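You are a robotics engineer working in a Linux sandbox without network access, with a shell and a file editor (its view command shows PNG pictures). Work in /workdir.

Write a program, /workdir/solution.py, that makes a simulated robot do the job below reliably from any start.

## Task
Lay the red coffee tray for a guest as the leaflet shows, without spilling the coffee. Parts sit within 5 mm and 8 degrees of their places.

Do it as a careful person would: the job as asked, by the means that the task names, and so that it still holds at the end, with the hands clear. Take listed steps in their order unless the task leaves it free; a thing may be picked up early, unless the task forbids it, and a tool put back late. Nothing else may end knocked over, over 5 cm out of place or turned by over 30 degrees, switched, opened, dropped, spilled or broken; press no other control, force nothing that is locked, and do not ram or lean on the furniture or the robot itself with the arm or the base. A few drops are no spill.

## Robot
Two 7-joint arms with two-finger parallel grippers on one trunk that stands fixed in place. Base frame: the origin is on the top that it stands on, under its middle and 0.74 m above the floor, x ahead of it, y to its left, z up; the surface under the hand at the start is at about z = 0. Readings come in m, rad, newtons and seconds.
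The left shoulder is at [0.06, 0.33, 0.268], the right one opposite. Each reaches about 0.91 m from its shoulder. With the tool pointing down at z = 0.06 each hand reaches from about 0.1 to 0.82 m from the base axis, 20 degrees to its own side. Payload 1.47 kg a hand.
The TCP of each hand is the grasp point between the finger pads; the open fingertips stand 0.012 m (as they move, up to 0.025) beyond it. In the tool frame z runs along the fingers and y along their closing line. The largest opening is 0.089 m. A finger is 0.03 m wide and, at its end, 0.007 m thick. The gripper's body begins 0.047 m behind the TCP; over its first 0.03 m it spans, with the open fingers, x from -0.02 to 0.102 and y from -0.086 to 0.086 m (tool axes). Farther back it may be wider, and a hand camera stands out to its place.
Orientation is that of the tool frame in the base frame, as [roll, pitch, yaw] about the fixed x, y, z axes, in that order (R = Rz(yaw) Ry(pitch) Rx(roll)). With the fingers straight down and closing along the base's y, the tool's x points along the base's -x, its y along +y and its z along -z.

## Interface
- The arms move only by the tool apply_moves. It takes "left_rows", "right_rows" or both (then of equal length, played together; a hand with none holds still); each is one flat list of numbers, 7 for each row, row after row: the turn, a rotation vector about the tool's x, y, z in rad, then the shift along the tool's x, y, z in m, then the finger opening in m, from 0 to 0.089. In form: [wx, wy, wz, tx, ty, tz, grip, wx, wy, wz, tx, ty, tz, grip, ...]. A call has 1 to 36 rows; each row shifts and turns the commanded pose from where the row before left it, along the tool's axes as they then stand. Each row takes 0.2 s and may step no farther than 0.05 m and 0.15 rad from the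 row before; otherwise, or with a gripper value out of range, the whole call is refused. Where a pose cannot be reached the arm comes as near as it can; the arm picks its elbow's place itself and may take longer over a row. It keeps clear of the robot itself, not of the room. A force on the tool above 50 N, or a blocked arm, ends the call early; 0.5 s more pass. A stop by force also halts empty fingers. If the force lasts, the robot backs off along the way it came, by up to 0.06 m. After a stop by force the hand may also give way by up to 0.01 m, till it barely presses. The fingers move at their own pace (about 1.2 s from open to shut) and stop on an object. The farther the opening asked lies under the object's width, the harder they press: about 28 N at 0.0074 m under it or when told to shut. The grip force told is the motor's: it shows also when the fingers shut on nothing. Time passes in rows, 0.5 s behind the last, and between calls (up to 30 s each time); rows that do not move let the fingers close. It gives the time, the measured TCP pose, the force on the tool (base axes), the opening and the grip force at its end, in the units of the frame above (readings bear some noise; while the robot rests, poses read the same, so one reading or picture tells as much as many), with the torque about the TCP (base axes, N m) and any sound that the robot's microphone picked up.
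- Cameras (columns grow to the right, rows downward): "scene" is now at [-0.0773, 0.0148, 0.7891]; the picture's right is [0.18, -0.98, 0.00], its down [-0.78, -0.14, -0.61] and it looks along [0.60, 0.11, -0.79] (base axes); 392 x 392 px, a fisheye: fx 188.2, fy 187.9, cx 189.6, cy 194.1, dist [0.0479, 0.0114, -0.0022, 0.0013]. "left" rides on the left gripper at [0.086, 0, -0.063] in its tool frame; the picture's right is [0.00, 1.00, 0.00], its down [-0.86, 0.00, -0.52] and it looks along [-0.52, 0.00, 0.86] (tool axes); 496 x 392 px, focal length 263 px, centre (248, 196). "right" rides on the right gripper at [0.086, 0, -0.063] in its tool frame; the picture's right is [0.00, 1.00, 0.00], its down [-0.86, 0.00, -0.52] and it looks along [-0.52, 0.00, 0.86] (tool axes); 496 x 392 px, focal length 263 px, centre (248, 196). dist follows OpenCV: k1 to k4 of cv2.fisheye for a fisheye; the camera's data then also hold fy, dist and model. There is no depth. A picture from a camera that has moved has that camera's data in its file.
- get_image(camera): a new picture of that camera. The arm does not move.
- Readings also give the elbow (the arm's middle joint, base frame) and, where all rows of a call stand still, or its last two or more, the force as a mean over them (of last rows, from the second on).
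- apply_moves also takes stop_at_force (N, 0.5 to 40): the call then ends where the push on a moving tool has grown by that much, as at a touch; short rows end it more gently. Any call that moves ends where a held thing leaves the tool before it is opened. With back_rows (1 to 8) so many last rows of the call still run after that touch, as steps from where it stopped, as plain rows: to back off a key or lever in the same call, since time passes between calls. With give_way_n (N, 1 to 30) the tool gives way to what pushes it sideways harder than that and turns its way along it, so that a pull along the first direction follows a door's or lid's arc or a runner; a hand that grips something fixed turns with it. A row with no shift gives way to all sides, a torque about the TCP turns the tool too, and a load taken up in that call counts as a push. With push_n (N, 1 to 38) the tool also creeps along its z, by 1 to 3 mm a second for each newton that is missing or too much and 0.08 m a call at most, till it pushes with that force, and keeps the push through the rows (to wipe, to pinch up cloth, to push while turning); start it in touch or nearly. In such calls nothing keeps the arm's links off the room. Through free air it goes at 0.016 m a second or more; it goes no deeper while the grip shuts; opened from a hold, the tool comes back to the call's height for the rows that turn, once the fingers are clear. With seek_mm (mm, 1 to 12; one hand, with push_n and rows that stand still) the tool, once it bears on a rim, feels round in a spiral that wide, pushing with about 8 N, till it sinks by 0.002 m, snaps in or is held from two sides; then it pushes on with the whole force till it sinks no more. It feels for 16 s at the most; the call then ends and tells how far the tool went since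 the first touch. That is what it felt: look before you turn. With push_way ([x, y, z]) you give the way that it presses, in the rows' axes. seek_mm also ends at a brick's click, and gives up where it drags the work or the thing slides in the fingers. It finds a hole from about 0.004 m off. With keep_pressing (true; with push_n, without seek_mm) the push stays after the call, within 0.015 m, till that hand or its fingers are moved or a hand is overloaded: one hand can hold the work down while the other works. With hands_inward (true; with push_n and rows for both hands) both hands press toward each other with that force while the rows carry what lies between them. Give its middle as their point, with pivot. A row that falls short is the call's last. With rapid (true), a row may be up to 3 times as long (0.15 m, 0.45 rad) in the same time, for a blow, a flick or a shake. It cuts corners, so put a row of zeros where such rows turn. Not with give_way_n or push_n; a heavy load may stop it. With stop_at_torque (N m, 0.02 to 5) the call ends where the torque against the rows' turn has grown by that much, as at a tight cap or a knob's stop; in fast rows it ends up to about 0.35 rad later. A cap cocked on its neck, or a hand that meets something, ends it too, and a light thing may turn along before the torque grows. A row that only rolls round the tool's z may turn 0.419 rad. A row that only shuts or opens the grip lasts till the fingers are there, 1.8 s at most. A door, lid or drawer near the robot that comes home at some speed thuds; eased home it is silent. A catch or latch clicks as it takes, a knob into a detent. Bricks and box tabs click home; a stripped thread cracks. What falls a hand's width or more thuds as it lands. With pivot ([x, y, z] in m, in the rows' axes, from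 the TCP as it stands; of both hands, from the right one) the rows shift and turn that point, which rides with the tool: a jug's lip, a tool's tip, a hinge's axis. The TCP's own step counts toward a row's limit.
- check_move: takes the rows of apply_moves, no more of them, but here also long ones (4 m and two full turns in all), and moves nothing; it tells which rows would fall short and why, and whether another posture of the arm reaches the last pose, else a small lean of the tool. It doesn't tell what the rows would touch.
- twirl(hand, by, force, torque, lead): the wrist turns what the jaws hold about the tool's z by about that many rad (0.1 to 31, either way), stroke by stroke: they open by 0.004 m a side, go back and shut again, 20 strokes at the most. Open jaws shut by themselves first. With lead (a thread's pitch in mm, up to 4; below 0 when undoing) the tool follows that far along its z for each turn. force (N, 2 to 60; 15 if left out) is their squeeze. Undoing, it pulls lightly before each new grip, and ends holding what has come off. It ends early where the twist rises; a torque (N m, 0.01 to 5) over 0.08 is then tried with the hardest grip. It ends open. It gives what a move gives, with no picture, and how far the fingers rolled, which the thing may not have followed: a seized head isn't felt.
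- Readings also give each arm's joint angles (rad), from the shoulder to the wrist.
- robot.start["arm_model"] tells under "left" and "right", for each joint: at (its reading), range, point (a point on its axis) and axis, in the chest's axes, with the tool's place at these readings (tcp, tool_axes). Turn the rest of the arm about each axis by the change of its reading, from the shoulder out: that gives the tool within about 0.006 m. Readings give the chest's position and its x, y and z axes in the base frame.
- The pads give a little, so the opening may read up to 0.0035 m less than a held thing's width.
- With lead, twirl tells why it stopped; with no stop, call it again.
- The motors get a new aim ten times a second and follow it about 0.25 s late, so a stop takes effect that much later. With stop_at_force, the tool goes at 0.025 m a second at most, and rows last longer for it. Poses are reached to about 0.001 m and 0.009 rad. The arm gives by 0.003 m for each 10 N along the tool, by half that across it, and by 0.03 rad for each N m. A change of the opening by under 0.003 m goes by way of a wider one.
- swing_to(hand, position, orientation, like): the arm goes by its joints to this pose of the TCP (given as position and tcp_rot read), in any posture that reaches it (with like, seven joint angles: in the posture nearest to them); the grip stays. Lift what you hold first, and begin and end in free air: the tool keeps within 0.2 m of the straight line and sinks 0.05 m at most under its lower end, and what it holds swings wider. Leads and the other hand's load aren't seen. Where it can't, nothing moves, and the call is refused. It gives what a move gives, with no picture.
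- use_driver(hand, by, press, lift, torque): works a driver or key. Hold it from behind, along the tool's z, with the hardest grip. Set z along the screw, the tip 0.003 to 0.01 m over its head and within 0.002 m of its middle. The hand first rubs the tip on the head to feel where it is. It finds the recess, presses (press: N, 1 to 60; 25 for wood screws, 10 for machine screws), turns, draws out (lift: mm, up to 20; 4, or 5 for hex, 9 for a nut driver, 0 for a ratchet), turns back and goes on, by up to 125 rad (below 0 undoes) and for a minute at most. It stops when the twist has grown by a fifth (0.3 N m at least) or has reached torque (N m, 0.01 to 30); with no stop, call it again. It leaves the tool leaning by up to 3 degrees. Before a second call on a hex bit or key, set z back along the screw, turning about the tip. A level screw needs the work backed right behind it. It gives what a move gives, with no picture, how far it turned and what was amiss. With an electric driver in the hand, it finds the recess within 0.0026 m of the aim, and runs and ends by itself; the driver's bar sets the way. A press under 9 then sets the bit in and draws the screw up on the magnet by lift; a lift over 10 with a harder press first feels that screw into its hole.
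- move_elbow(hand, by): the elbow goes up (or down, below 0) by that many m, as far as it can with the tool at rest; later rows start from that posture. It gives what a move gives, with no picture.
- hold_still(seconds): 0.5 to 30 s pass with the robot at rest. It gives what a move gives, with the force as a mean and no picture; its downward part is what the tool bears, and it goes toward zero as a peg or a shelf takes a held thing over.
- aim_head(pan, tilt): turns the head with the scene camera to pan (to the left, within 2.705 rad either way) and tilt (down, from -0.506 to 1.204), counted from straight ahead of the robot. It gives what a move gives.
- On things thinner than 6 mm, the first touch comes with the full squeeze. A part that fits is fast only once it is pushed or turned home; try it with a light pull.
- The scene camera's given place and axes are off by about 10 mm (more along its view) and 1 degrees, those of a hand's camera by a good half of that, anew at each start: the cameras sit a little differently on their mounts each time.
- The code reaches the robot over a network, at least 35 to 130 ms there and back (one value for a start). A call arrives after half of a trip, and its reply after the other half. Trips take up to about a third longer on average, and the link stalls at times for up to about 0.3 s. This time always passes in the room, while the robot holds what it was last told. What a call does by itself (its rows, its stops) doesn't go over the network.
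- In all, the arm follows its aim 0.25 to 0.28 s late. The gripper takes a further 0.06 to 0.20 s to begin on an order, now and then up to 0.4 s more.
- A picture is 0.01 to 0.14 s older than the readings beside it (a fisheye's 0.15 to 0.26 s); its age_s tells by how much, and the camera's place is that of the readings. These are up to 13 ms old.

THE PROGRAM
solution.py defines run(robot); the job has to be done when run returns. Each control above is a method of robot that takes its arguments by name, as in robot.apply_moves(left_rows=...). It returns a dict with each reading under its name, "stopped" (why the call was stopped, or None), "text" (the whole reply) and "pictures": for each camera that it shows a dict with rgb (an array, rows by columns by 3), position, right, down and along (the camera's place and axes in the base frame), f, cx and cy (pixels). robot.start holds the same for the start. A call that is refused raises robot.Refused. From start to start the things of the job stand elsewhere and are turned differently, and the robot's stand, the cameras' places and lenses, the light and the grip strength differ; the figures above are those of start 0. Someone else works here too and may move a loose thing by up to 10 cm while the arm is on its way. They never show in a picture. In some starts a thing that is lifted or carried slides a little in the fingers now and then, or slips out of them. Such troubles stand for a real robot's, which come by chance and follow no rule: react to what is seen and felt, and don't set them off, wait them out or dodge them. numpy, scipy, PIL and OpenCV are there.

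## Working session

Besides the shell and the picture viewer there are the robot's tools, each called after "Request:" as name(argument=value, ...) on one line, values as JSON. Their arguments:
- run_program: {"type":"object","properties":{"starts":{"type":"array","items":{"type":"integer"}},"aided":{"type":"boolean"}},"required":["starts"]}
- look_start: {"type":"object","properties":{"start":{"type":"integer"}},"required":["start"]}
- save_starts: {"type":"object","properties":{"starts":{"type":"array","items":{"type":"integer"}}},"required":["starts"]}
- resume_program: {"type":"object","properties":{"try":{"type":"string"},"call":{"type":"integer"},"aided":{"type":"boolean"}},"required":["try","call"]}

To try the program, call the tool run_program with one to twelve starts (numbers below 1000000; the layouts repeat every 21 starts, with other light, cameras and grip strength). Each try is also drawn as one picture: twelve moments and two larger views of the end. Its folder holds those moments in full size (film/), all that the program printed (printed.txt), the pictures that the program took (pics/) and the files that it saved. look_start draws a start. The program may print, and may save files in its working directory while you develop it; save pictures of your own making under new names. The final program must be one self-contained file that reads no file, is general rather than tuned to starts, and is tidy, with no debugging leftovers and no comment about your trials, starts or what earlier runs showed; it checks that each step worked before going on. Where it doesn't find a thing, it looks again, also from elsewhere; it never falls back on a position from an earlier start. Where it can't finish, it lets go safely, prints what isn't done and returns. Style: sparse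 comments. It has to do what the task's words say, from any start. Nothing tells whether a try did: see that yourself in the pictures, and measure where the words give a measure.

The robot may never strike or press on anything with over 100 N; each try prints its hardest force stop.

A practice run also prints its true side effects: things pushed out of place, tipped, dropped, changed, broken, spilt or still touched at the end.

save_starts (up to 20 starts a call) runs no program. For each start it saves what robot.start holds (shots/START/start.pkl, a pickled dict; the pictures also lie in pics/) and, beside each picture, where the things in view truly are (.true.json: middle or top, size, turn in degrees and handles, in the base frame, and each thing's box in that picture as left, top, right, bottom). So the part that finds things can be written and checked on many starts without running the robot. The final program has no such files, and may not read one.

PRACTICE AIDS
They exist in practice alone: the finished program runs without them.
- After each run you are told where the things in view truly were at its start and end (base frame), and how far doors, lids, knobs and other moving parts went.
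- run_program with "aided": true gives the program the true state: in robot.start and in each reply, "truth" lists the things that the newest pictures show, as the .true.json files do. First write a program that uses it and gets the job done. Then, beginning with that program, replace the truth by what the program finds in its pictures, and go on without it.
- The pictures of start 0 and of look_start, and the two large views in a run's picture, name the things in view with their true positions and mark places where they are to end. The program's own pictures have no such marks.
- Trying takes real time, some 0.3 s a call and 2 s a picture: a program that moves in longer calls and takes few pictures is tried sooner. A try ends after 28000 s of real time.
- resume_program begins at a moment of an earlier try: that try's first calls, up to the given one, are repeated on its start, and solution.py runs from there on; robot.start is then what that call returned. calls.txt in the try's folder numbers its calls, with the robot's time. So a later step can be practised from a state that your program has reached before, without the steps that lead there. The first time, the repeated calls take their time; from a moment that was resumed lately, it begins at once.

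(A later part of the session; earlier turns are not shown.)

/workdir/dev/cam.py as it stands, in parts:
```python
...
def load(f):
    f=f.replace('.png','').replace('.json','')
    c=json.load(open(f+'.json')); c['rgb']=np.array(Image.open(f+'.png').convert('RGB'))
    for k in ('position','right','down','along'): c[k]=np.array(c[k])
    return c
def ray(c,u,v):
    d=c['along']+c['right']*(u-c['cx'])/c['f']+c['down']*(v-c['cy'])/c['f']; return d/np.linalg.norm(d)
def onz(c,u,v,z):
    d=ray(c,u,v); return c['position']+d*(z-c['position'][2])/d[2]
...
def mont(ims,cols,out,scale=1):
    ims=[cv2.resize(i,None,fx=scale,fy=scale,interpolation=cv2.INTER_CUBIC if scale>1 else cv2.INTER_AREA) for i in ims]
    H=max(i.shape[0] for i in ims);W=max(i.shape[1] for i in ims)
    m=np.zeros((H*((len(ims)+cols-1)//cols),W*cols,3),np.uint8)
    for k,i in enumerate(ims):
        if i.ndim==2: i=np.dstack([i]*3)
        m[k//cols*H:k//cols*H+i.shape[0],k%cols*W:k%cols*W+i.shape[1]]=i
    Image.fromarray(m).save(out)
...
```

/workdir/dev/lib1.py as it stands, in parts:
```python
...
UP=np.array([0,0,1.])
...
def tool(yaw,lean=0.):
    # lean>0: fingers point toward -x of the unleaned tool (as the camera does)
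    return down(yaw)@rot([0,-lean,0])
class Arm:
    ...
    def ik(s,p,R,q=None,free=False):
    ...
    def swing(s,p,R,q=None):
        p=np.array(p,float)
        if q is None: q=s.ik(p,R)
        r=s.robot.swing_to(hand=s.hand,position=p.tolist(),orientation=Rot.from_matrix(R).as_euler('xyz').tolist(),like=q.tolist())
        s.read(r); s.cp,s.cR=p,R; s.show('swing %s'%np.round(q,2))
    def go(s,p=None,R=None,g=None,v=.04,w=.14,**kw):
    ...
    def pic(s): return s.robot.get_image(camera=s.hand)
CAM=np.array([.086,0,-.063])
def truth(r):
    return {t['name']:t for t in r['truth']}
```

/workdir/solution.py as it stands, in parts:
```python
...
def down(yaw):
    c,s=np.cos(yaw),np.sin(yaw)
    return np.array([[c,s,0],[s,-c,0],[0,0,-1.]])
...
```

View /workdir/dev/v.png

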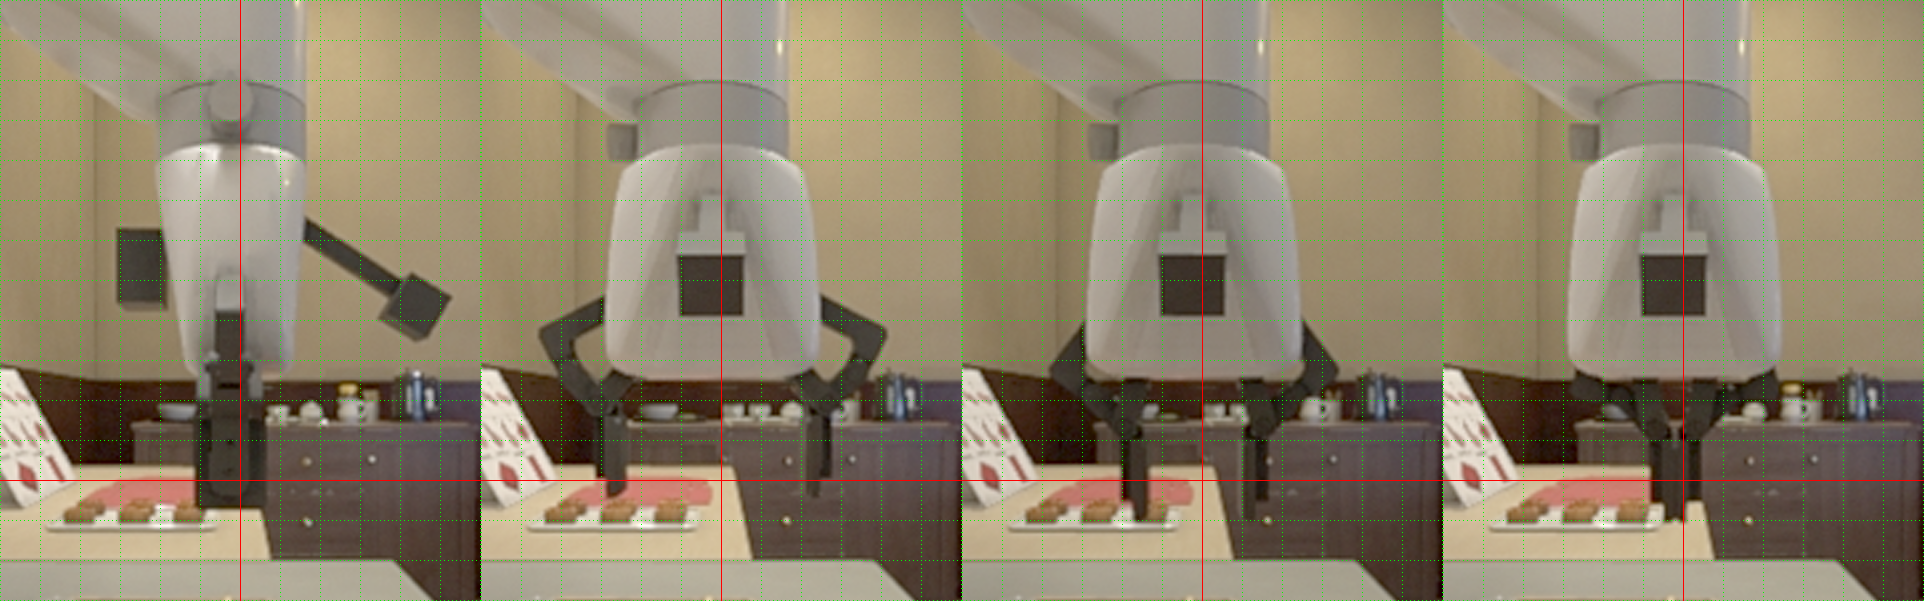

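```bash
cd /workdir; cat dev/lib1.py > solution.py; cat >> solution.py <<'E'
def tip(w): return np.sqrt(.055**2-(w/2-.009)**2)-.030
def pinch(c,az,e,roll,ins=.012,up=.002):
    o=np.array([np.cos(az),np.sin(az),0]); z=-o*np.cos(e)-UP*np.sin(e); n=-o*np.sin(e)+UP*np.cos(e)
    y=n*roll; R=np.column_stack([np.cross(y,z),y,z])
    rim=np.array(c)+o*.064+UP*.0185
    return rim+z*(ins-tip(.004))+n*up,R
def run(robot):
    L,R=Arm(robot,'left'),Arm(robot,'right')
    def st():
        t=truth(R.last)['guest saucer']; print('     saucer',t['centre'],t['tilt'],t['foot_top_z'],t['yaw'])
    def lookat(cam,az,dn):
        Rt=tool(az+np.pi,np.radians(59-dn))
        return np.array(cam)-Rt@CAM,Rt
    c=[.528,-.272,.005]; az=np.radians(90); e=np.radians(43)
    p,Rt=pinch(c,az,e,-1)
    print(R.ik(p,Rt),R.ik(*pinch(c,az,e,1)),L.ik(p,Rt),L.ik(*pinch(c,az,e,1)))
    L,R=R,L
    L.swing(*lookat([.33,-.2,.2],-.1,35))
    R.swing(p+[0,.03,.12],Rt); R.go(g=.018)
    R.go(p-Rt[:,2]*.025); L.pic(); R.pic()
    R.go(p,stop_at_force=6); st(); R.pic(); L.pic()
    R.go(g=0); st(); R.pic(); L.pic()
    for k in range(4):
        R.go(R.cp+UP*.008); st()
    R.pic(); L.pic()
    R.go(R.cp+UP*.03); st()
    R.go(R.cp-UP*.07,stop_at_force=3); st(); L.pic()
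    R.go(g=.008); st()
    R.go(p,stop_at_force=6); st()
    R.go(g=.018); st()
    R.go(p-Rt[:,2]*.025); st()
E
```

```text
(no output)
```

Request:
run_program(starts=[0], aided=true)

```text
start 0: the program ran to its end; ended at 25 s after 25 calls; force stops 0; side effects: none; picture: runs/009_start0/film.png
truly, at the start (base frame, m): coffee tray middle [0.461, 0.087, 0.013], turned 91.0 degrees; guest saucer middle [0.528, -0.272, 0.015], turned 80.0 degrees; guest cup middle [0.374, -0.306, 0.04], turned 16.0 degrees; little milk pot middle [0.346, 0.286, 0.029], turned 0.0 degrees; little sugar pot middle [0.559, 0.262, 0.017], turned -3.0 degrees; birch stirrer middle [0.464, 0.351, 0.02], turned 89.0 degrees; china tray middle [0.467, -0.261, 0.006], turned 80.0 degrees; sugar tray middle [0.409, 0.352, 0.013], turned 89.0 degrees; coffee service leaflet middle [0.19, 0.011, 0.133], turned 93.0 degrees
truly, at the end (base frame, m): coffee tray middle [0.461, 0.087, 0.013], turned 91.0 degrees; guest saucer middle [0.53, -0.275, 0.015], turned 79.0 degrees; guest cup middle [0.374, -0.306, 0.039], turned 16.0 degrees; little milk pot middle [0.346, 0.286, 0.029], turned 0.0 degrees; little sugar pot middle [0.559, 0.262, 0.017], turned -3.0 degrees; china tray middle [0.467, -0.261, 0.006], turned 80.0 degrees; coffee service leaflet middle [0.197, 0.002, 0.133], turned 92.0 degrees
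  1.677 -0.066  0.15  -2.71 ] F [ 0.1 -0.7  2.9] T [-0.29, 0.16, 0.02] w 0.0057 27.5 
     saucer [0.528, -0.272, 0.015] 1 [0.005, 0.026] 80.0
left go t 11.4 err [-2.1  0.1 -0.4] [-0.007 -0.002  0.002] q [ 0.044  1.114  0.88   1.684 -0.066  0.157 -2.7  ] F [-0.3 -1.3  1.7] T [-0.26, -0.02, 0.02] w 0.0049 27.1 
     saucer [0.528, -0.271, 0.018] 4 [0.002, 0.033] 80.0
left go t 12.2 err [-0.5  0.9 -1.3] [-0.001  0.    -0.001] q [ 0.042  1.098  0.88   1.681 -0.065  0.178 -2.69 ] F [-0.8 -0.1 -0.1] T [-0.09, 0.02, -0.06] w 0.004 26.3 
     saucer [0.529, -0.27, 0.02] 9 [-0.001, 0.041] 79.0
left go t 13.8 err [-0.5  0.2  1.3] [ 0.004 -0.002  0.002] q [ 0.042  1.07   0.881  1.688 -0.063  0.188 -2.672] F [ 0.  -0.5 -2. ] T [0.11, 0.0, -0.02] w 0.004 25.9 
     saucer [0.529, -0.269, 0.026] 13 [0.0, 0.053] 79.0
left go t 14.6 err [-0.2  2.3  0.9] [ 0.004 -0.002  0.002] q [ 0.03   1.052  0.888  1.696 -0.061  0.199 -2.665] F [ 0.6 -0.3 -2.4] T [0.08, -0.01, 0.03] w 0.004 25.8 
     saucer [0.529, -0.267, 0.034] 13 [0.008, 0.06] 79.0
left go t 16.3 err [-0.5  1.6 -0. ] [ 0.004 -0.002  0.002] q [ 0.012  0.995  0.913  1.709 -0.058  0.234 -2.632] F [-0.7  1.4 -1.4] T [0.1, 0.04, 0.0] w 0.004 26.2 
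     saucer [0.529, -0.268, 0.063] 13 [0.036, 0.089] 79.0
left go t 19.1 err [0. 0. 0.] [0. 0. 0.] q [ 0.024  1.103  0.892  1.689 -0.096  0.176 -2.674] F [ 0.3 -1.1  0.9] T [-0.03, 0.0, -0.03] w 0.004 26.0 stopped in row 2 (left hand): the force on the tool changed by as much as was asked; the commanded pose now lies on the row's line, as far along as the tool got
     saucer [0.53, -0.267, 0.02] 10 [-0.001, 0.042] 79.0
left go t 20.4 err [ 0.2 -0.4  0.5] [0.009 0.002 0.001] q [ 0.033  1.096  0.885  1.682 -0.094  0.185 -2.665] F [ 0.  -0.1 -1. ] T [0.02, 0.0, -0.01] w 0.008 0.3 
     saucer [0.53, -0.27, 0.019] 7 [0.0, 0.038] 79.0
left go t 22.5 err [ 0.7 -1.   2.5] [0.009 0.002 0.001] q [ 0.051  1.131  0.873  1.66  -0.105  0.173 -2.672] F [-0.3 -0.4  0. ] T [-0.02, -0.02, 0.01] w 0.008 0.2 
     saucer [0.53, -0.275, 0.015] 0 [0.005, 0.025] 79.0
left go t 23.6 err [ 0.6 -1.1  2.5] [0.009 0.002 0.001] q [ 0.051  1.131  0.873  1.66  -0.105  0.173 -2.672] F [-0.2  0.9  0.4] T [0.0, 0.03, 0.02] w 0.0184 0.1 
     saucer [0.53, -0.275, 0.015] 0 [0.005, 0.025] 79.0
left go t 24.6 err [ 0.8 -2.   2.6] [0.009 0.002 0.001] q [-0.016  1.08   0.904  1.728 -0.105  0.182 -2.67 ] F [ 0.  -0.5  0.3] T [-0.05, 0.0, -0.02] w 0.0184 0.0 
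     saucer [0.53, -0.275, 0.015] 0 [0.005, 0.025] 79.0
```

```bash
cd /workdir/dev; head -12 ../runs/009_start0/printed.txt; python3 -c "
from cam import *
import glob
fs=sorted(glob.glob('../runs/009_start0/pics/*.png'))[3:]
l=[load(f)['rgb'] for f in fs if 'left' in f]; r=[load(f)['rgb'][::-1,::-1] for f in fs if 'right' in f]
mont(l+[r[0]]+r[1:],4,'v.png',1)
"
```

```text
[ 0.561   0.6787  0.      1.7743 -0.7011  1.2875 -2.1655] [ 0.5609  0.6788  0.      1.7742 -0.7011  1.2875  0.976 ] [ 0.7498  0.8471  0.      1.5465  1.389   0.5755 -3.5579] [ 0.7496  0.8472  0.      1.5466  1.3892  0.5756 -0.4168]
right swing [ 0.35 -0.41  0.    2.73 -0.4   0.47 -2.36] t 2.0 err [-0.3 -0.2 -0. ] [-0.001  0.002 -0.002] q [ 0.365 -0.414 -0.009  2.731 -0.41   0.48  -2.351] F [0.3 0.5 0.3] T [-0.01, -0.04, 0.02] w 0.0886 0.0 
left swing [ 0.7   0.56  0.    1.7   1.18  0.65 -3.34] t 4.1 err [ 0.1 -0.6  0.2] [0.004 0.004 0.002] q [ 0.016  0.738  0.848  1.773  0.393  0.349 -2.904] F [ 0.3 -0.5 -0.2] T [0.03, -0.03, -0.01] w 0.0887 0.0 
left go t 5.9 err [ 0.2 -0.3 -0.3] [0.002 0.003 0.002] q [ 0.012  0.74   0.85   1.777  0.394  0.346 -2.908] F [-0.2 -0.2  0.4] T [0.01, 0.01, 0.02] w 0.0181 0.1 
left go t 7.1 err [-1.  -0.4 -0.7] [-0.     0.001  0.001] q [ 0.003  1.059  0.885  1.738  0.017  0.171 -2.766] F [-0.2 -0.5  0.5] T [0.03, -0.02, 0.0] w 0.0181 0.1 
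left go t 8.9 err [-1.2  1.2 -0. ] [-0.    -0.002  0.002] q [ 0.051  1.124  0.869  1.676 -0.066  0.157 -2.705] F [-0.7  2.1  4.3] T [0.08, 0.01, 0.04] w 0.0177 0.1 
     saucer [0.528, -0.272, 0.015] 0 [0.005, 0.025] 80.0
left go t 10.4 err [-1.5 -0.1  0.8] [-0.01  -0.     0.004] q [ 0.044  1.133  0.878  1.677 -0.066  0.15  -2.71 ] F [ 0.1 -0.7  2.9] T [-0.29, 0.16, 0.02] w 0.0057 27.5 
     saucer [0.528, -0.272, 0.015] 1 [0.005, 0.026] 80.0
left go t 11.4 err [-2.1  0.1 -0.4] [-0.007 -0.002  0.002] q [ 0.044  1.114  0.88   1.684 -0.066  0.157 -2.7  ] F [-0.3 -1.3  1.7] T [-0.26, -0.02, 0.02] w 0.0049 27.1 
     saucer [0.528, -0.271, 0.018] 4 [0.002, 0.033] 80.0
left go t 12.2 err [-0.5  0.9 -1.3] [-0.001  0.    -0.001] q [ 0.042  1.098  0.88   1.681 -0.065  0.178 -2.69 ] F [-0.8 -0.1 -0.1] T [-0.09, 0.02, -0.06] w 0.004 26.3 
```

View /workdir/dev/v.png

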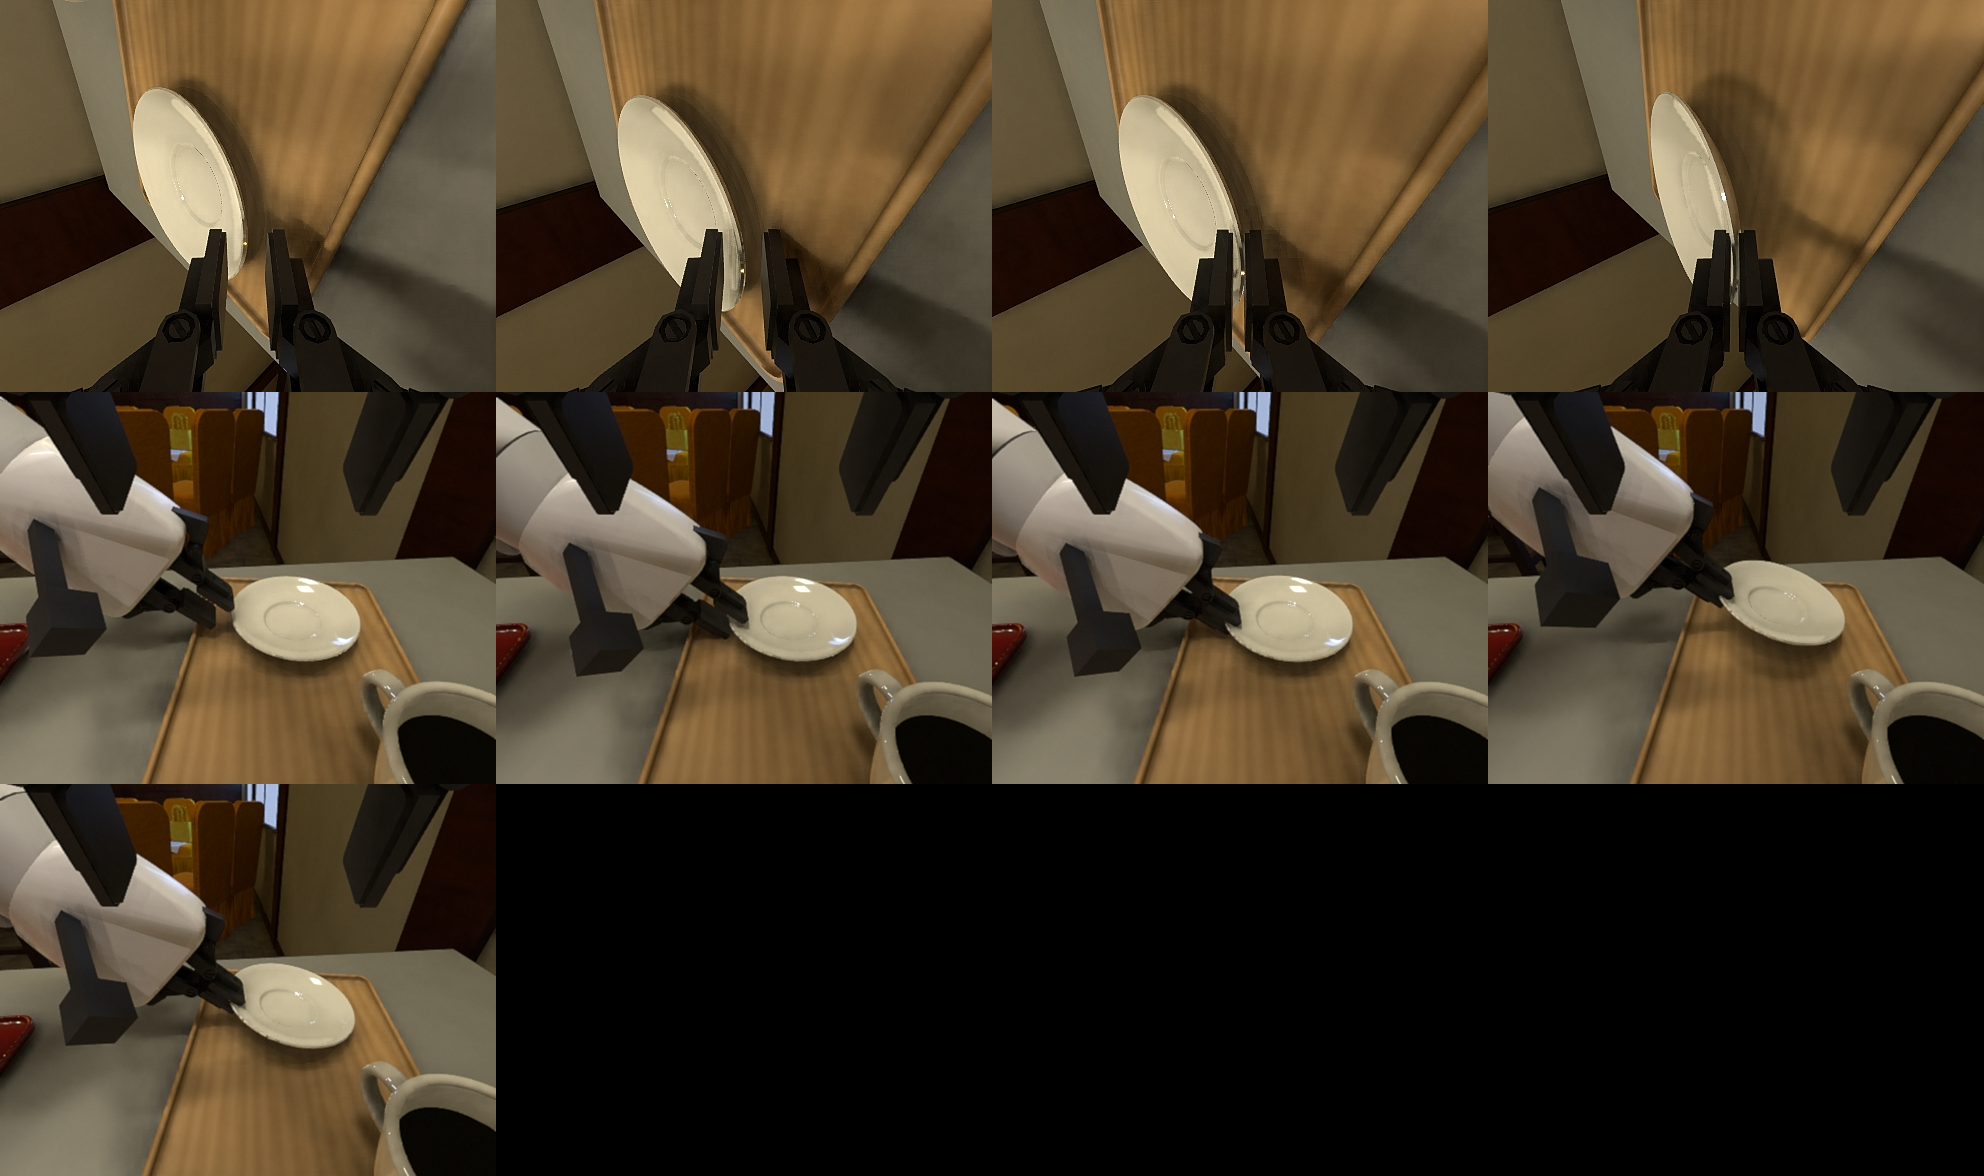

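```bash
cd /workdir/dev; python3 -c "
from cam import *
a,b=[load('../runs/005_start0/pics/'+n) for n in ('006_left','012_left')]
c=load('../runs/005_start0/pics/010_left');d=load('../runs/005_start0/pics/008_left')
f=lambda u,v:(496-u,392-v)
# pillar edge, by two views
for (c1,u1),(c2,u2) in [((a,185),(c,1140-992)),((d,679-496),(c,1140-992))]:
    r1,r2=ray(c1,*f(u1,150 if c1 is a else 110)),ray(c2,*f(u2,160))
    t=np.linalg.solve(np.array([r1[:2],-r2[:2]]).T,c2['position'][:2]-c1['position'][:2]); print(c1['position']+t[0]*r1)
print(onz(d,*f(667-496,193),0), onz(c,*f(1125-992,253),0))
"
cat > p1_motion.py <<'E'
"""Lays the red coffee tray as its leaflet shows: saucer, cup, milk pot, sugar pot, stirrer."""
from collections import namedtuple

import cv2
import numpy as np
from scipy import ndimage, optimize
from scipy.spatial.transform import Rotation

UP = np.array([0.0, 0.0, 1.0])
FLOOR = 0.005
OPEN = 0.089

# The leaflet's view from above, in the tray's frame: x, y, height of the foot, turn.
PLACES = {
    "saucer": (-0.028, 0.018, FLOOR, 0.0),
    "cup": (-0.028, 0.018, FLOOR + 0.004, np.radians(-40)),
    "milk": (0.068, 0.056, FLOOR, 0.0),
    "sugar": (0.068, -0.012, FLOOR, 0.0),
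    "stirrer": (0.0, -0.066, 0.019, 0.0),
}
# Turn after which a part looks the same again; 0 for a round one.
PERIOD = {"saucer": 0.0, "cup": 2 * np.pi, "milk": 2 * np.pi, "sugar": 0.0, "stirrer": np.pi}
ROUND = {"saucer": (0.065, 0.020), "cup": (0.042, 0.069), "milk": (0.017, 0.048), "sugar": (0.017, 0.034)}
TRAYS = {"tray": (0.100, 0.090), "china tray": (0.100, 0.140), "sugar tray": (0.100, 0.100)}
RESTS = {"tray": -0.066, "sugar tray": -0.055}
LEAFLET = (0.21, 0.306, np.radians(30))  # half width, length of the face, lean


class Trouble(Exception):
    pass


class Pose(namedtuple("Pose", "p R")):
    def __matmul__(self, other):
        return Pose(self.p + self.R @ other.p, self.R @ other.R)

    def inverse(self):
        return Pose(-self.R.T @ self.p, self.R.T)

    def out(self, points):
        return np.asarray(points) @ self.R.T + self.p

    def into(self, points):
        return (np.asarray(points) - self.p) @ self.R

    def shifted(self, by):
        return Pose(self.p + by, self.R)

    def at_height(self, z):
        return self.shifted(UP * (z - self.p[2]))

    @property
    def yaw(self):
        return np.arctan2(self.R[1, 0], self.R[0, 0])

    @property
    def tilt(self):
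        return np.arccos(np.clip(self.R[2, 2], -1, 1))


def rot(v):
    return cv2.Rodrigues(np.asarray(v, float))[0]


def rotvec(R):
    return Rotation.from_matrix(R).as_rotvec()


def flat(x, y, z=0.0, yaw=0.0):
    return Pose(np.array([x, y, z], float), rot(UP * yaw))


def pointing_down(yaw, lean=0.0):
    return rot(UP * yaw) @ np.diag([1.0, -1.0, -1.0]) @ rot([0, -lean, 0])


def wrap(angle, period=2 * np.pi):
    return (angle + period / 2) % period - period / 2 if period else 0.0 * angle


def circle(radius, z, n):
    a = np.arange(n) * 2 * np.pi / n
    return np.column_stack([radius * np.cos(a), radius * np.sin(a), np.full(n, z)])


def line(a, b, shares, turn=None):
    """Poses on the way from a to b; turn is the rotation vector in base axes."""
    turn = rotvec(b.R @ a.R.T) if turn is None else turn
    rest = rotvec(b.R @ (rot(turn) @ a.R).T)
    return [Pose(a.p + s * (b.p - a.p), rot(s * rest) @ rot(s * turn) @ a.R) for s in shares]


# ---------------------------------------------------------------- clearances

def tip(width):
    """How far the fingertips stand beyond the TCP at this opening."""
    return np.sqrt(0.055 ** 2 - (width / 2 - 0.009) ** 2) - 0.030


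def hand_shape(width):
    """Spheres (x, y, z, radius) in the tool frame that cover fingers, body and camera."""
    w, t = width / 2, tip(width)
    half = [(x, w + y, t - z, 0) for x in (-0.016, -0.008, 0, 0.008, 0.016)
            for y, z in ((0, 0), (0.007, 0), (0.012, 0.011), (0.012, 0.02), (0.012, 0.03), (0.017, 0.04))]
    half += [(x, w + y, t - z, 0) for x in (-0.012, 0.012)
             for y, z in ((0.025, 0.047), (0.034, 0.054), (0.042, 0.06), (0.05, 0.066))]
    half += [(x * s, y, z, 0) for s in (-1, 0, 1) for y in (0.0, 0.027, 0.053)
             for x, z in ((0.028, -0.048), (0.034, -0.09), (0.037, -0.14))]
    half += [(-0.056, 0.016, -0.083, 0), (-0.056, 0.016, -0.122, 0)]
    middle = [(0.09, 0, -0.074, 0.022), (0.06, 0, -0.105, 0.012), (0, 0, -0.19, 0.055), (0, 0, -0.25, 0.055)]
    return np.array(half + [(x, -y, z, r) for x, y, z, r in half] + middle)


def part_shape(name):
    if name == "stirrer":
        return np.column_stack([np.linspace(-0.07, 0.07, 15), np.zeros((15, 2))])
    radius, height = ROUND[name]
    foot = {"saucer": 0.033, "cup": 0.03}.get(name, radius)
    points = [circle(foot, 0, 12), circle(radius, height, 24), circle((foot + radius) / 2, height / 2, 16)]
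    return np.vstack(points + ([[0.067, 0, 0.045], [0.05, 0, 0.018]] if name == "cup" else []))


def outside(a, b):
    return np.hypot(np.maximum(a, 0), np.maximum(b, 0)) + np.minimum(np.maximum(a, b), 0)


def off_box(x, y, half_x, half_y, corner=0.0):
    return outside(abs(x) - half_x + corner, abs(y) - half_y + corner) - corner


def distance(points, things):
    """Distance of each point from the table, the walls and the given things."""
    d = np.minimum(points[:, 2], np.minimum(points[:, 0] + 0.17, points[:, 1] + 0.72))
    for name, pose in things.items():
        x, y, z = pose.into(points).T
        if name in TRAYS:
            edge = off_box(x, y, *TRAYS[name], 0.015)
            d = np.minimum(d, np.minimum(outside(edge, z - FLOOR), outside(abs(edge + 0.004) - 0.004, z - 0.012)))
        if name in RESTS:
            d = np.minimum(d, outside(off_box(abs(x) - 0.035, y - RESTS[name], 0.004, 0.011), z - 0.026))
        if name == "tray":
            for part, radius in (("saucer", 0.037), ("milk", 0.02), ("sugar", 0.02)):
                ring = abs(np.hypot(x - PLACES[part][0], y - PLACES[part][1]) - radius) - 0.002
                d = np.minimum(d, outside(ring, z - 0.009))
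        if name in ROUND:
            d = np.minimum(d, outside(np.hypot(x, y) - ROUND[name][0], z - ROUND[name][1]))
        if name == "cup":
            d = np.minimum(d, outside(off_box(x - 0.05, y, 0.018, 0.007), z - 0.061))
        if name == "stirrer":
            d = np.minimum(d, outside(off_box(x, y, 0.07, 0.003), z - 0.002))
        if name == "leaflet":
            half, length, lean = LEAFLET
            face = np.maximum(x * np.cos(lean) + z * np.sin(lean), -x - 0.2)
            behind = np.hypot(np.maximum(abs(x + length * np.sin(lean)) - 0.01, 0), z - length * np.cos(lean))
            over = z - length * np.cos(lean) > np.maximum(x + length * np.sin(lean), 0) * np.tan(lean)
            d = np.minimum(d, outside(np.where(over, behind, face), abs(y) - half))
    return d


def gap(spheres, poses, things):
    points = np.vstack([pose.out(spheres[:, :3]) for pose in poses])
    radii = np.tile(spheres[:, 3], len(poses)) if spheres.shape[1] > 3 else 0.0
    return (distance(points, things) - radii).min()


# ---------------------------------------------------------------- arms

class Arm:
    def __init__(self, robot, hand):
        self.robot, self.hand = robot, hand
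        model = robot.start["arm_model"][hand]
        chest = np.array(robot.start["chest position"])
        self.at, self.range = np.array(model["at"]), np.array(model["range"])
        self.points = np.array(model["point"]) + chest
        self.axes = np.array([a / np.linalg.norm(a) for a in np.array(model["axis"])])
        self.tool = Pose(np.array(model["tcp"]) + chest, np.array(model["tool_axes"]).T)
        self.sense = np.sign(self.axes[0, 2])
        self.side = np.sign(self.points[0, 1])
        self.grip = OPEN
        self.read(robot.start)
        self.aim = self.pose

    def read(self, reply):
        def get(key):
            return np.array(reply[f"{self.hand}_{key}"], float)
        self.pose = Pose(get("position"), Rotation.from_euler("xyz", get("tcp_rot")).as_matrix())
        self.joints, self.width, self.force = get("joint angles"), float(get("width")), get("wrist_force")
        self.stopped = reply.get("stopped")
        trace(self, reply)

    def forward(self, q):
        R, shift = np.eye(3), np.zeros(3)
        points, axes = np.empty((7, 3)), np.empty((7, 3))
        for i in range(7):
            points[i], axes[i] = R @ self.points[i] + shift, R @ self.axes[i]
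            R = R @ rot(self.axes[i] * (q[i] - self.at[i]))
            shift = points[i] - R @ self.points[i]
        return points, axes, Pose(shift, R) @ self.tool

    def solve(self, pose, q, first=0):
        """Joints for the pose by least change from q; joints before `first` stay."""
        q = np.array(q, float)
        for _ in range(40):
            points, axes, now = self.forward(q)
            miss = np.r_[pose.p - now.p, 0.3 * cv2.Rodrigues(pose.R @ now.R.T)[0].ravel()]
            if np.linalg.norm(miss) < 1e-3:
                return q
            J = np.vstack([np.cross(axes, now.p - points).T, 0.3 * axes.T])[:, first:]
            step = J.T @ np.linalg.solve(J @ J.T + 1e-4 * np.eye(6), miss)
            q[first:] += step * min(1.0, 0.4 / abs(step).max())
        return None

    def posture(self, pose):
        """Elbow-up joints for the pose. The left shoulder's bulge is kept turned away from the middle."""
        wrist = pose.p - 0.25 * pose.R[:, 2] - self.points[0]
        bearing = np.arctan2(wrist[1], wrist[0]) * self.sense
        first = max(bearing, 0.5) if self.side > 0 else bearing
        q = np.array([first, 0.1, bearing - first, 1.8, 0.0, 1.3, 0.0])
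        rest = self.forward(q)[2].R.T @ pose.R
        q[6] = np.arctan2(rest[1, 0] - rest[0, 1], rest[0, 0] + rest[1, 1]) * self.sense
        q = self.solve(pose, q, first=1)
        if q is not None:
            q[6] = wrap(q[6])
        return q

    def ease(self, q, things):
        """Above 0 where the posture is clear of things, joint limits and singular poses."""
        if q is None:
            return -1.0
        points, axes, _ = self.forward(q)
        shoulder, elbow, wrist = points[1], points[3], points[5]
        upper = (points[2] - shoulder) / np.linalg.norm(points[2] - shoulder)
        spheres = [(*(shoulder + upper * s - axes[1] * 0.085), 0.045) for s in (0.0, 0.05, 0.1, 0.14)]
        spheres += [(*(shoulder + upper * s), 0.05) for s in (0.1, 0.15, 0.2, 0.25)]
        spheres += [(*(elbow + (wrist - elbow) * s), 0.075) for s in (0.0, 0.25, 0.5, 0.75, 1.0)]
        spheres = np.array(spheres)
        room = (distance(spheres[:, :3], things) - spheres[:, 3]).min()
        limits = np.minimum(q - self.range[:, 0], self.range[:, 1] - q).min() - 0.15
        return min(room, 0.1 * limits, 0.1 * (q[3] - 0.7), 0.1 * (q[5] - 0.25))

    def rehearse(self, q, poses, things):
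        """The least ease on the way through the poses."""
        least = self.ease(q, things)
        for pose in poses:
            if least < -0.02:
                break
            q = self.solve(pose, q)
            least = min(least, self.ease(q, things))
        return least

    def swing(self, pose):
        q = self.posture(pose)
        if q is None:
            raise Trouble(f"the {self.hand} arm cannot reach {pose.p.round(2)}")
        angles = Rotation.from_matrix(pose.R).as_euler("xyz")
        try:
            self.read(self.robot.swing_to(hand=self.hand, position=pose.p.tolist(),
                                          orientation=angles.tolist(), like=q.tolist()))
        except self.robot.Refused as why:
            raise Trouble(f"the {self.hand} arm finds no way: {why}")
        self.aim = self.pose if self.stopped else pose
        if self.stopped:
            raise Trouble(self.stopped)

    def play(self, poses, **options):
        """Runs through the poses, a row each; false where the robot stopped early."""
        for first in range(0, len(poses), 36):
            rows = []
            for pose in poses[first:first + 36]:
                step = self.aim.inverse() @ pose
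                rows += [*rotvec(step.R), *step.p, self.grip]
                self.aim = pose
            self.read(self.robot.apply_moves(**{f"{self.hand}_rows": [float(v) for v in rows]}, **options))
            if self.stopped:
                self.aim = self.pose
                return False
        return True

    def move(self, pose, step=0.04, turn=None):
        """A straight move that starts and ends softly."""
        angle = np.linalg.norm(rotvec(pose.R @ self.aim.R.T) if turn is None else turn)
        n = int(np.ceil(1.57 * max(np.linalg.norm(pose.p - self.aim.p) / step, angle / 0.14, 0.1)))
        return self.play(line(self.aim, pose, (1 - np.cos(np.linspace(0, np.pi, n + 1)[1:])) / 2, turn))

    def feel(self, pose, force, step=0.003):
        """A slow straight move that ends at a touch; true where it met nothing."""
        n = int(np.ceil(np.linalg.norm(pose.p - self.aim.p) / step)) + 1
        return self.play(line(self.aim, pose, np.linspace(0, 1, n + 1)[1:]), stop_at_force=force)

    def set_grip(self, width):
        self.grip = width
        self.play([self.aim])

    def settle(self, pose, point=(0.0, 0.0, 0.0), within=0.0005):
        """Brings a point of the tool to where it lies in the pose; returns what the aim had to add."""
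        for _ in range(4):
            miss = pose.out(point) - self.pose.out(point)
            if np.linalg.norm(miss[:2]) < within and abs(miss[2]) < 2 * within:
                break
            self.play([self.aim.shifted(0.8 * np.clip(miss, -0.005, 0.005))])
        return self.aim.p - pose.p
E
```

```text
[ 0.64903354 -0.62715081  0.12869712]
[ 0.63472655 -0.58962865  0.13284399]
[ 0.6519272  -0.55631943  0.        ] [ 0.65520958 -0.57112994  0.        ]
```

```bash
cd /workdir/dev; sed -i 's/points\[:, 1\] + 0.72/points[:, 1] + 0.59/; s/^        trace(self, reply)$/        trace(self, reply)  # DEV/' p1_motion.py
cat > p0_dev.py <<'E'


# dev helpers
import pickle, sys, time
LOG = {"shots": [], "truth": {}, "lines": []}
NAMES = {"coffee tray": "tray", "guest saucer": "saucer", "guest cup": "cup", "little milk pot": "milk", "little sugar pot": "sugar",
         "birch stirrer": "stirrer", "china tray": "china tray", "sugar tray": "sugar tray", "coffee service leaflet": "leaflet"}
np.set_printoptions(precision=4, suppress=True, linewidth=200)
def note_truth(reply):
    for t in reply.get("truth") or []:
        if t["name"] in NAMES:
            LOG["truth"][NAMES[t["name"]]] = t
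def true_pose(name, t=None):
    t = t or LOG["truth"].get(name)
    if t is None: return None
    c, yaw = np.array(t["centre"]), np.radians(t["yaw"])
    if name == "leaflet":
        return flat(c[0], c[1], 0, yaw - np.pi / 2) @ flat(0.0965, 0)
    p = flat(c[0], c[1], c[2] - t["size"][2] / 2, yaw)
    return p @ flat(-0.0125, 0) if name == "cup" else p
def dbg(*a):
    LOG["lines"].append(" ".join(str(x) for x in a))
def trace(arm, reply):
    note_truth(reply)
    if not hasattr(arm, "aim"): return
    f = sys._getframe(2); who = []
    while f and len(who) < 3: who.append(f.f_code.co_name); f = f.f_back
    held = LOG.get("now"); t = LOG["truth"].get(held)
    extra = [l for l in reply["text"].split("\n") if "sound" in l or "hear" in l or "micro" in l]
    dbg(f"{reply['t']:6.1f} {arm.hand[0]} {'<'.join(who):38s} p{arm.pose.p} e{((arm.pose.p - arm.aim.p) * 1000).round(1)} q{arm.joints.round(2)} F{arm.force} w{arm.width} g{reply[arm.hand + '_grasp_force']}",
        (t["centre"], t["yaw"], t["tilt"]) if t else "", (reply.get("stopped") or "")[:150], *extra)
def trace_shot(arm, reply, tag):
    note_truth(reply)
    LOG["shots"].append(dict(tag=tag, hand=arm.hand, p=arm.pose.p, R=arm.pose.R, width=arm.width, truth=dict(LOG["truth"])))
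    dbg(f"       picture {len(LOG['shots']) - 1} {tag}")
def finish():
    pickle.dump(LOG["shots"], open("shots.pkl", "wb"))
    open("log.txt", "w").write("\n".join(LOG["lines"]) + "\n")
E
cat > p3_job_aided.py <<'E'


# ---------------------------------------------------------------- grasps

Plan = namedtuple("Plan", "arm grasp pick place turn height")
# Opening to come with, opening to let go, width of the part where it is held.
JAWS = {"saucer": (0.017, 0.018, 0.004), "cup": (OPEN, OPEN, 0.084), "milk": (0.054, 0.046, 0.034),
        "sugar": (0.054, 0.046, 0.034), "stirrer": (0.02, 0.014, 0.006)}
TIPS_OVER_FOOT = {"cup": 0.041, "milk": 0.013, "sugar": 0.011, "stirrer": -0.004}
PINCH = np.radians(43)


def grasps(name):
    """Tool poses in the part's frame; those of one list can stand in for each other by the part's symmetry."""
    turns = np.radians(np.arange(0, 360, 10))
    if name == "saucer":
        along, across = -np.array([np.cos(PINCH), 0, np.sin(PINCH)]), np.array([-np.sin(PINCH), 0, np.cos(PINCH)])
        p = np.array([0.064, 0, 0.0185]) + along * (0.012 - tip(0.004)) + across * 0.003
        rolls = [np.column_stack([np.cross(y, along), y, along]) for y in (across, -across)]
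        return [[flat(0, 0, 0, a) @ Pose(p, R) for a in turns] for R in rolls]
    reach = tip(JAWS[name][2])
    if name == "stirrer":
        leaning = [rot([lean, 0, 0]) @ pointing_down(0) for lean in np.radians([0, 12, -12])]
        return [[flat(0, 0, 0, a) @ Pose(UP * 0.001 - R[:, 2] * (reach - 0.005), R) for a in (0, np.pi)]
                for R in leaning]
    poses = [Pose(UP * (TIPS_OVER_FOOT[name] + reach), pointing_down(a)) for a in turns]
    if name == "cup":
        poses = [g for g in poses if abs(g.R[0, 1]) < 0.55]
    return [poses] if name == "sugar" else [[g] for g in poses]


def backed_off(name, pose):
    return pose.shifted(-0.022 * pose.R[:, 2]) if name == "saucer" else pose


class Job:
    def __init__(self, robot):
        self.robot = robot
        self.arms = [Arm(robot, "left"), Arm(robot, "right")]
        self.things = {}

    def shot(self, arm, tag):
        r = self.robot.get_image(camera=arm.hand)
        trace_shot(arm, r, tag)

    def others(self, name):
        return {k: v for k, v in self.things.items() if k != name}

    def travel(self, arm, pose):
        if arm.aim.p[2] < 0.15:
            arm.move(arm.aim.at_height(0.16))
        if pose.p[2] < 0.15:
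            arm.swing(pose.at_height(0.16))
            arm.move(pose)
        else:
            arm.swing(pose)

    def park(self, arm):
        self.travel(arm, Pose(np.array([0.40, 0.02 + 0.44 * arm.side, 0.3]), pointing_down(0)))

    def use(self, arm):
        for other in self.arms:
            if other is not arm and other.aim.p[1] * other.side < 0.41 or other is not arm and other.aim.p[2] < 0.29:
                self.park(other)

    def over(self, arm, point, yaw, height, slant=0.35, lean=0.0):
        R = pointing_down(yaw, lean)
        camera = point + UP * height + rot(UP * yaw)[:, 0] * height * np.tan(slant)
        return Pose(camera - R @ [0.086, 0, -0.063], R)

    def bearing(self, arm, point):
        d = point - arm.points[0]
        return np.arctan2(d[1], d[0])

    def rate(self, arm, name, pose, room):
        """0 to 1: how freely hand and arm can stand at a grasp or a setting down."""
        q = arm.posture(pose) if room > 0 else None
        return min(room, arm.ease(q, self.others(name)) / 0.03, 1.0), q

    def room(self, name, pose, width):
        shape, things = hand_shape(width), self.others(name)
        if name == "saucer":
            low = shape[:, 2] > -0.047
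            poses = [pose, backed_off(name, pose)]
            return min((gap(shape[low], [p.shifted(UP * 0.005) for p in poses], things) - 0.002) / 0.003,
                       gap(shape[~low], poses, things) / 0.012)
        return gap(shape, [pose, pose.shifted(UP * 0.01)], things) / 0.01

    def way(self, name, grasp, a, b, turn):
        """The lowest height at which hand and part pass over everything from a to b."""
        part = grasp.inverse().out(part_shape(name))
        load = np.vstack([hand_shape(JAWS[name][2]), np.column_stack([part, np.zeros(len(part))])])
        things = self.others(name)
        extra = 0.022 if name == "saucer" else 0.0
        for z in max(a.p[2], b.p[2]) + np.arange(0.016, 0.12, 0.005):
            if gap(load, line(a.at_height(z), b.at_height(z), np.linspace(0, 1, 40), turn), things) > 0.012:
                return z + extra
        return None

    def plan(self, name, goal):
        options = []
        for group in grasps(name):
            picks = [(g, self.things[name] @ g) for g in group]
            picks = [(g, p, self.room(name, p, JAWS[name][0])) for g, p in picks]
            places = [(goal @ g, self.room(name, goal @ g, JAWS[name][1])) for g in group]
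            for arm in self.arms:
                ends = [(p, *self.rate(arm, name, p, room)) for p, room in places]
                for g, pick, room in picks:
                    first, q0 = self.rate(arm, name, pick, room)
                    for place, last, q1 in ends:
                        if min(first, last) > 0:
                            turn = np.arctan2(*(place.R @ pick.R.T)[[1, 0], 0])
                            worth = min(first, last) + 0.1 * (first + last) - 0.03 * abs(q1 - q0).sum() - 0.02 * max(abs(q0[6]), abs(q1[6]))
                            worth -= 0.3 * abs(g.R[0, 1]) * (name == "cup")
                            options.append((worth, arm, g, pick, place, turn, q0, first, last))
        for worth, arm, g, pick, place, turn, q0, first, last in sorted(options, key=lambda o: -o[0])[:60]:
            for angle in (turn, turn - np.copysign(2 * np.pi, turn)):
                z = self.way(name, g, pick, place, UP * angle)
                if z is None:
                    continue
                poses = line(pick.at_height(z), place.at_height(z), np.linspace(0, 1, 16), UP * angle)
                ease = arm.rehearse(q0, poses + [place], self.others(name))
                if ease > 0.004:
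                    dbg("plan", name, arm.hand, len(options), np.round([worth, first, last, ease, angle, z], 3), q0.round(2))
                    return Plan(arm, g, pick, place, angle, z)
        raise Trouble(f"no way to carry the {name}")

    def lay(self, name):
        LOG["now"] = name
        goal = self.things["tray"] @ flat(*PLACES[name])
        if name == "cup":
            goal = goal.shifted((self.things["saucer"].p - goal.p) * [1, 1, 0])
        self.things[name] = true_pose(name)
        for _ in range(3):
            plan = self.plan(name, goal)
            arm = plan.arm
            self.use(arm)
            wide, loose, held = JAWS[name]
            if name == "saucer":
                arm.grip = OPEN
                self.travel(arm, self.over(arm, self.things[name].p, self.bearing(arm, self.things[name].p) + 2.2, 0.2))
                self.shot(arm, "saucer top")
            start = backed_off(name, plan.pick)
            self.travel(arm, start.shifted(UP * 0.09))
            self.shot(arm, name + " hover")
            seen = true_pose(name)
            moved = np.linalg.norm(seen.p - self.things[name].p) > 0.003
            self.things[name] = seen
            if not moved:
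                break
            print(name, "moved")
        arm.grip = wide
        top = 0.0 if name in ("saucer", "stirrer") else ROUND[name][1] - TIPS_OVER_FOOT[name]
        near = start.shifted(UP * (top + 0.012))
        arm.move(near)
        arm.set_grip(wide)
        bias = arm.settle(near)
        self.shot(arm, name + " near")
        if name == "saucer":
            arm.feel(start.shifted(bias), 6)
            bias = arm.settle(start)
        arm.feel(plan.pick.shifted(bias), 6, 0.005)
        arm.set_grip(0.0)
        grasp = self.things[name].inverse() @ arm.pose
        self.shot(arm, name + " held0")
        arm.move(arm.aim.at_height(plan.height), 0.012)
        self.shot(arm, name + " held1")
        place = Pose(plan.place.p, plan.place.R) @ (plan.grasp.inverse() @ Pose(grasp.p, plan.grasp.R))
        arm.move(place.at_height(plan.height), 0.022 if name == "cup" else 0.03, UP * plan.turn)
        self.shot(arm, name + " held2")
        low = place.shifted(UP * (0.03 if name == "saucer" else 0.01))
        arm.move(low, 0.012)
        bias = arm.settle(low, grasp.inverse().p)
        if name == "saucer":
            arm.feel(place.shifted(bias), 9)
        elif name == "stirrer":
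            arm.feel(place.shifted(bias + UP * 0.0005), 3, 0.002)
        else:
            arm.feel(place.shifted(bias - UP * 0.008), 3 if name != "cup" else 5, 0.0015)
        arm.set_grip(loose)
        if name == "saucer":
            arm.move(backed_off(name, arm.aim), 0.006)
        arm.move(arm.aim.shifted(UP * (top + 0.012)), 0.01)
        self.shot(arm, name + " left")
        arm.grip = OPEN if name != "stirrer" else loose
        arm.move(arm.aim.shifted(UP * 0.06))
        arm.grip = OPEN
        if name == "saucer":
            self.travel(arm, self.over(arm, goal.p, self.bearing(arm, goal.p) + 1.2, 0.2))
        self.shot(arm, name + " check")
        self.things[name] = true_pose(name)
        off = goal.inverse() @ self.things[name]
        print(name, arm.hand, "off", (off.p * 1000).round(1), round(np.degrees(wrap(off.yaw, PERIOD[name])), 1), LOG["truth"][name]["tilt"])

    def run(self):
        for arm in self.arms:
            for x, y, yaw in ((0.40, 0.33, np.pi + 0.25 * arm.side), (0.42, 0.12, np.pi + 0.1 * arm.side)):
                self.travel(arm, Pose(np.array([x, y * arm.side, 0.27]), pointing_down(yaw + (0.1 if y > 0.3 else 0) * arm.side)))
                self.shot(arm, "survey")
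            self.things = {n: true_pose(n) for n in LOG["truth"]}
            tray = self.things["tray"].p
            b = self.bearing(arm, tray)
            if arm.side > 0:
                self.park(self.arms[1])
            for turn, height, lean in ((2.5 * arm.side, 0.27, 0), (1.2 * arm.side, 0.19, 0), (0, 0.27, 0), (-1.6 * arm.side, 0.23, -0.25)):
                pose = self.over(arm, tray, b + turn, height, 0.35 + lean, lean)
                e = arm.ease(arm.posture(pose), self.things)
                if e < 0:
                    print("skip view", arm.hand, turn, e); continue
                self.travel(arm, pose)
                self.shot(arm, "calib")
            if arm.side < 0:
                self.travel(arm, Pose(np.array([0.43, -0.02, 0.24]), pointing_down(0, 0.45)))
                self.shot(arm, "leaflet")
            else:
                self.park(arm)
        self.things = {n: true_pose(n) for n in LOG["truth"]}
        lf = self.things["leaflet"]
        for name in PLACES:
            self.lay(name)
        arm = self.arms[0]
        self.use(arm)
        tray = self.things["tray"].p
        self.travel(arm, self.over(arm, tray, self.bearing(arm, tray) + 1.2, 0.27))
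        self.shot(arm, "final")
        self.park(arm)
        print("leaflet moved", (true_pose("leaflet").p - lf.p).round(3))


def run(robot):
    try:
        Job(robot).run()
    finally:
        finish()
E
cat p1_motion.py p0_dev.py p3_job_aided.py > ../solution.py
```

```text
(no output)
```

Request:
run_program(starts=[0], aided=true)

```text
start 0: the program ran to its end; ended at 218 s after 179 calls; force stops 0; side effects: none; picture: runs/010_start0/film.png
truly, at the start (base frame, m): coffee tray middle [0.461, 0.087, 0.013], turned 91.0 degrees; guest saucer middle [0.528, -0.272, 0.015], turned 80.0 degrees; guest cup middle [0.374, -0.306, 0.04], turned 16.0 degrees; little milk pot middle [0.346, 0.286, 0.029], turned 0.0 degrees; little sugar pot middle [0.559, 0.262, 0.017], turned -3.0 degrees; birch stirrer middle [0.464, 0.351, 0.02], turned 89.0 degrees; china tray middle [0.467, -0.261, 0.006], turned 80.0 degrees; sugar tray middle [0.409, 0.352, 0.013], turned 89.0 degrees; coffee service leaflet middle [0.19, 0.011, 0.133], turned 93.0 degrees
truly, at the end (base frame, m): coffee tray middle [0.461, 0.087, 0.013], turned 91.0 degrees; guest saucer middle [0.447, 0.059, 0.017], turned 110.0 degrees; guest cup middle [0.456, 0.069, 0.046], turned 49.0 degrees; little milk pot middle [0.405, 0.154, 0.029], turned 91.0 degrees; little sugar pot middle [0.471, 0.155, 0.022], turned -29.0 degrees; birch stirrer middle [0.528, 0.087, 0.02], turned 91.0 degrees; sugar tray middle [0.409, 0.352, 0.013], turned 89.0 degrees; china tray middle [0.467, -0.261, 0.006], turned 80.0 degrees
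saucer right off [ 0.2 -3.5  2. ] 0.0 3
cup right off [ 0.9 -0.3  2.5] -2.0 3
milk right off [-0.  -1.2  0. ] 0.0 0
sugar left off [-0.2  0.8 -0. ] -0.0 0
stirrer left off [-1.2 -1.   0. ] 0.0 0
leaflet moved [0. 0. 0.]
```

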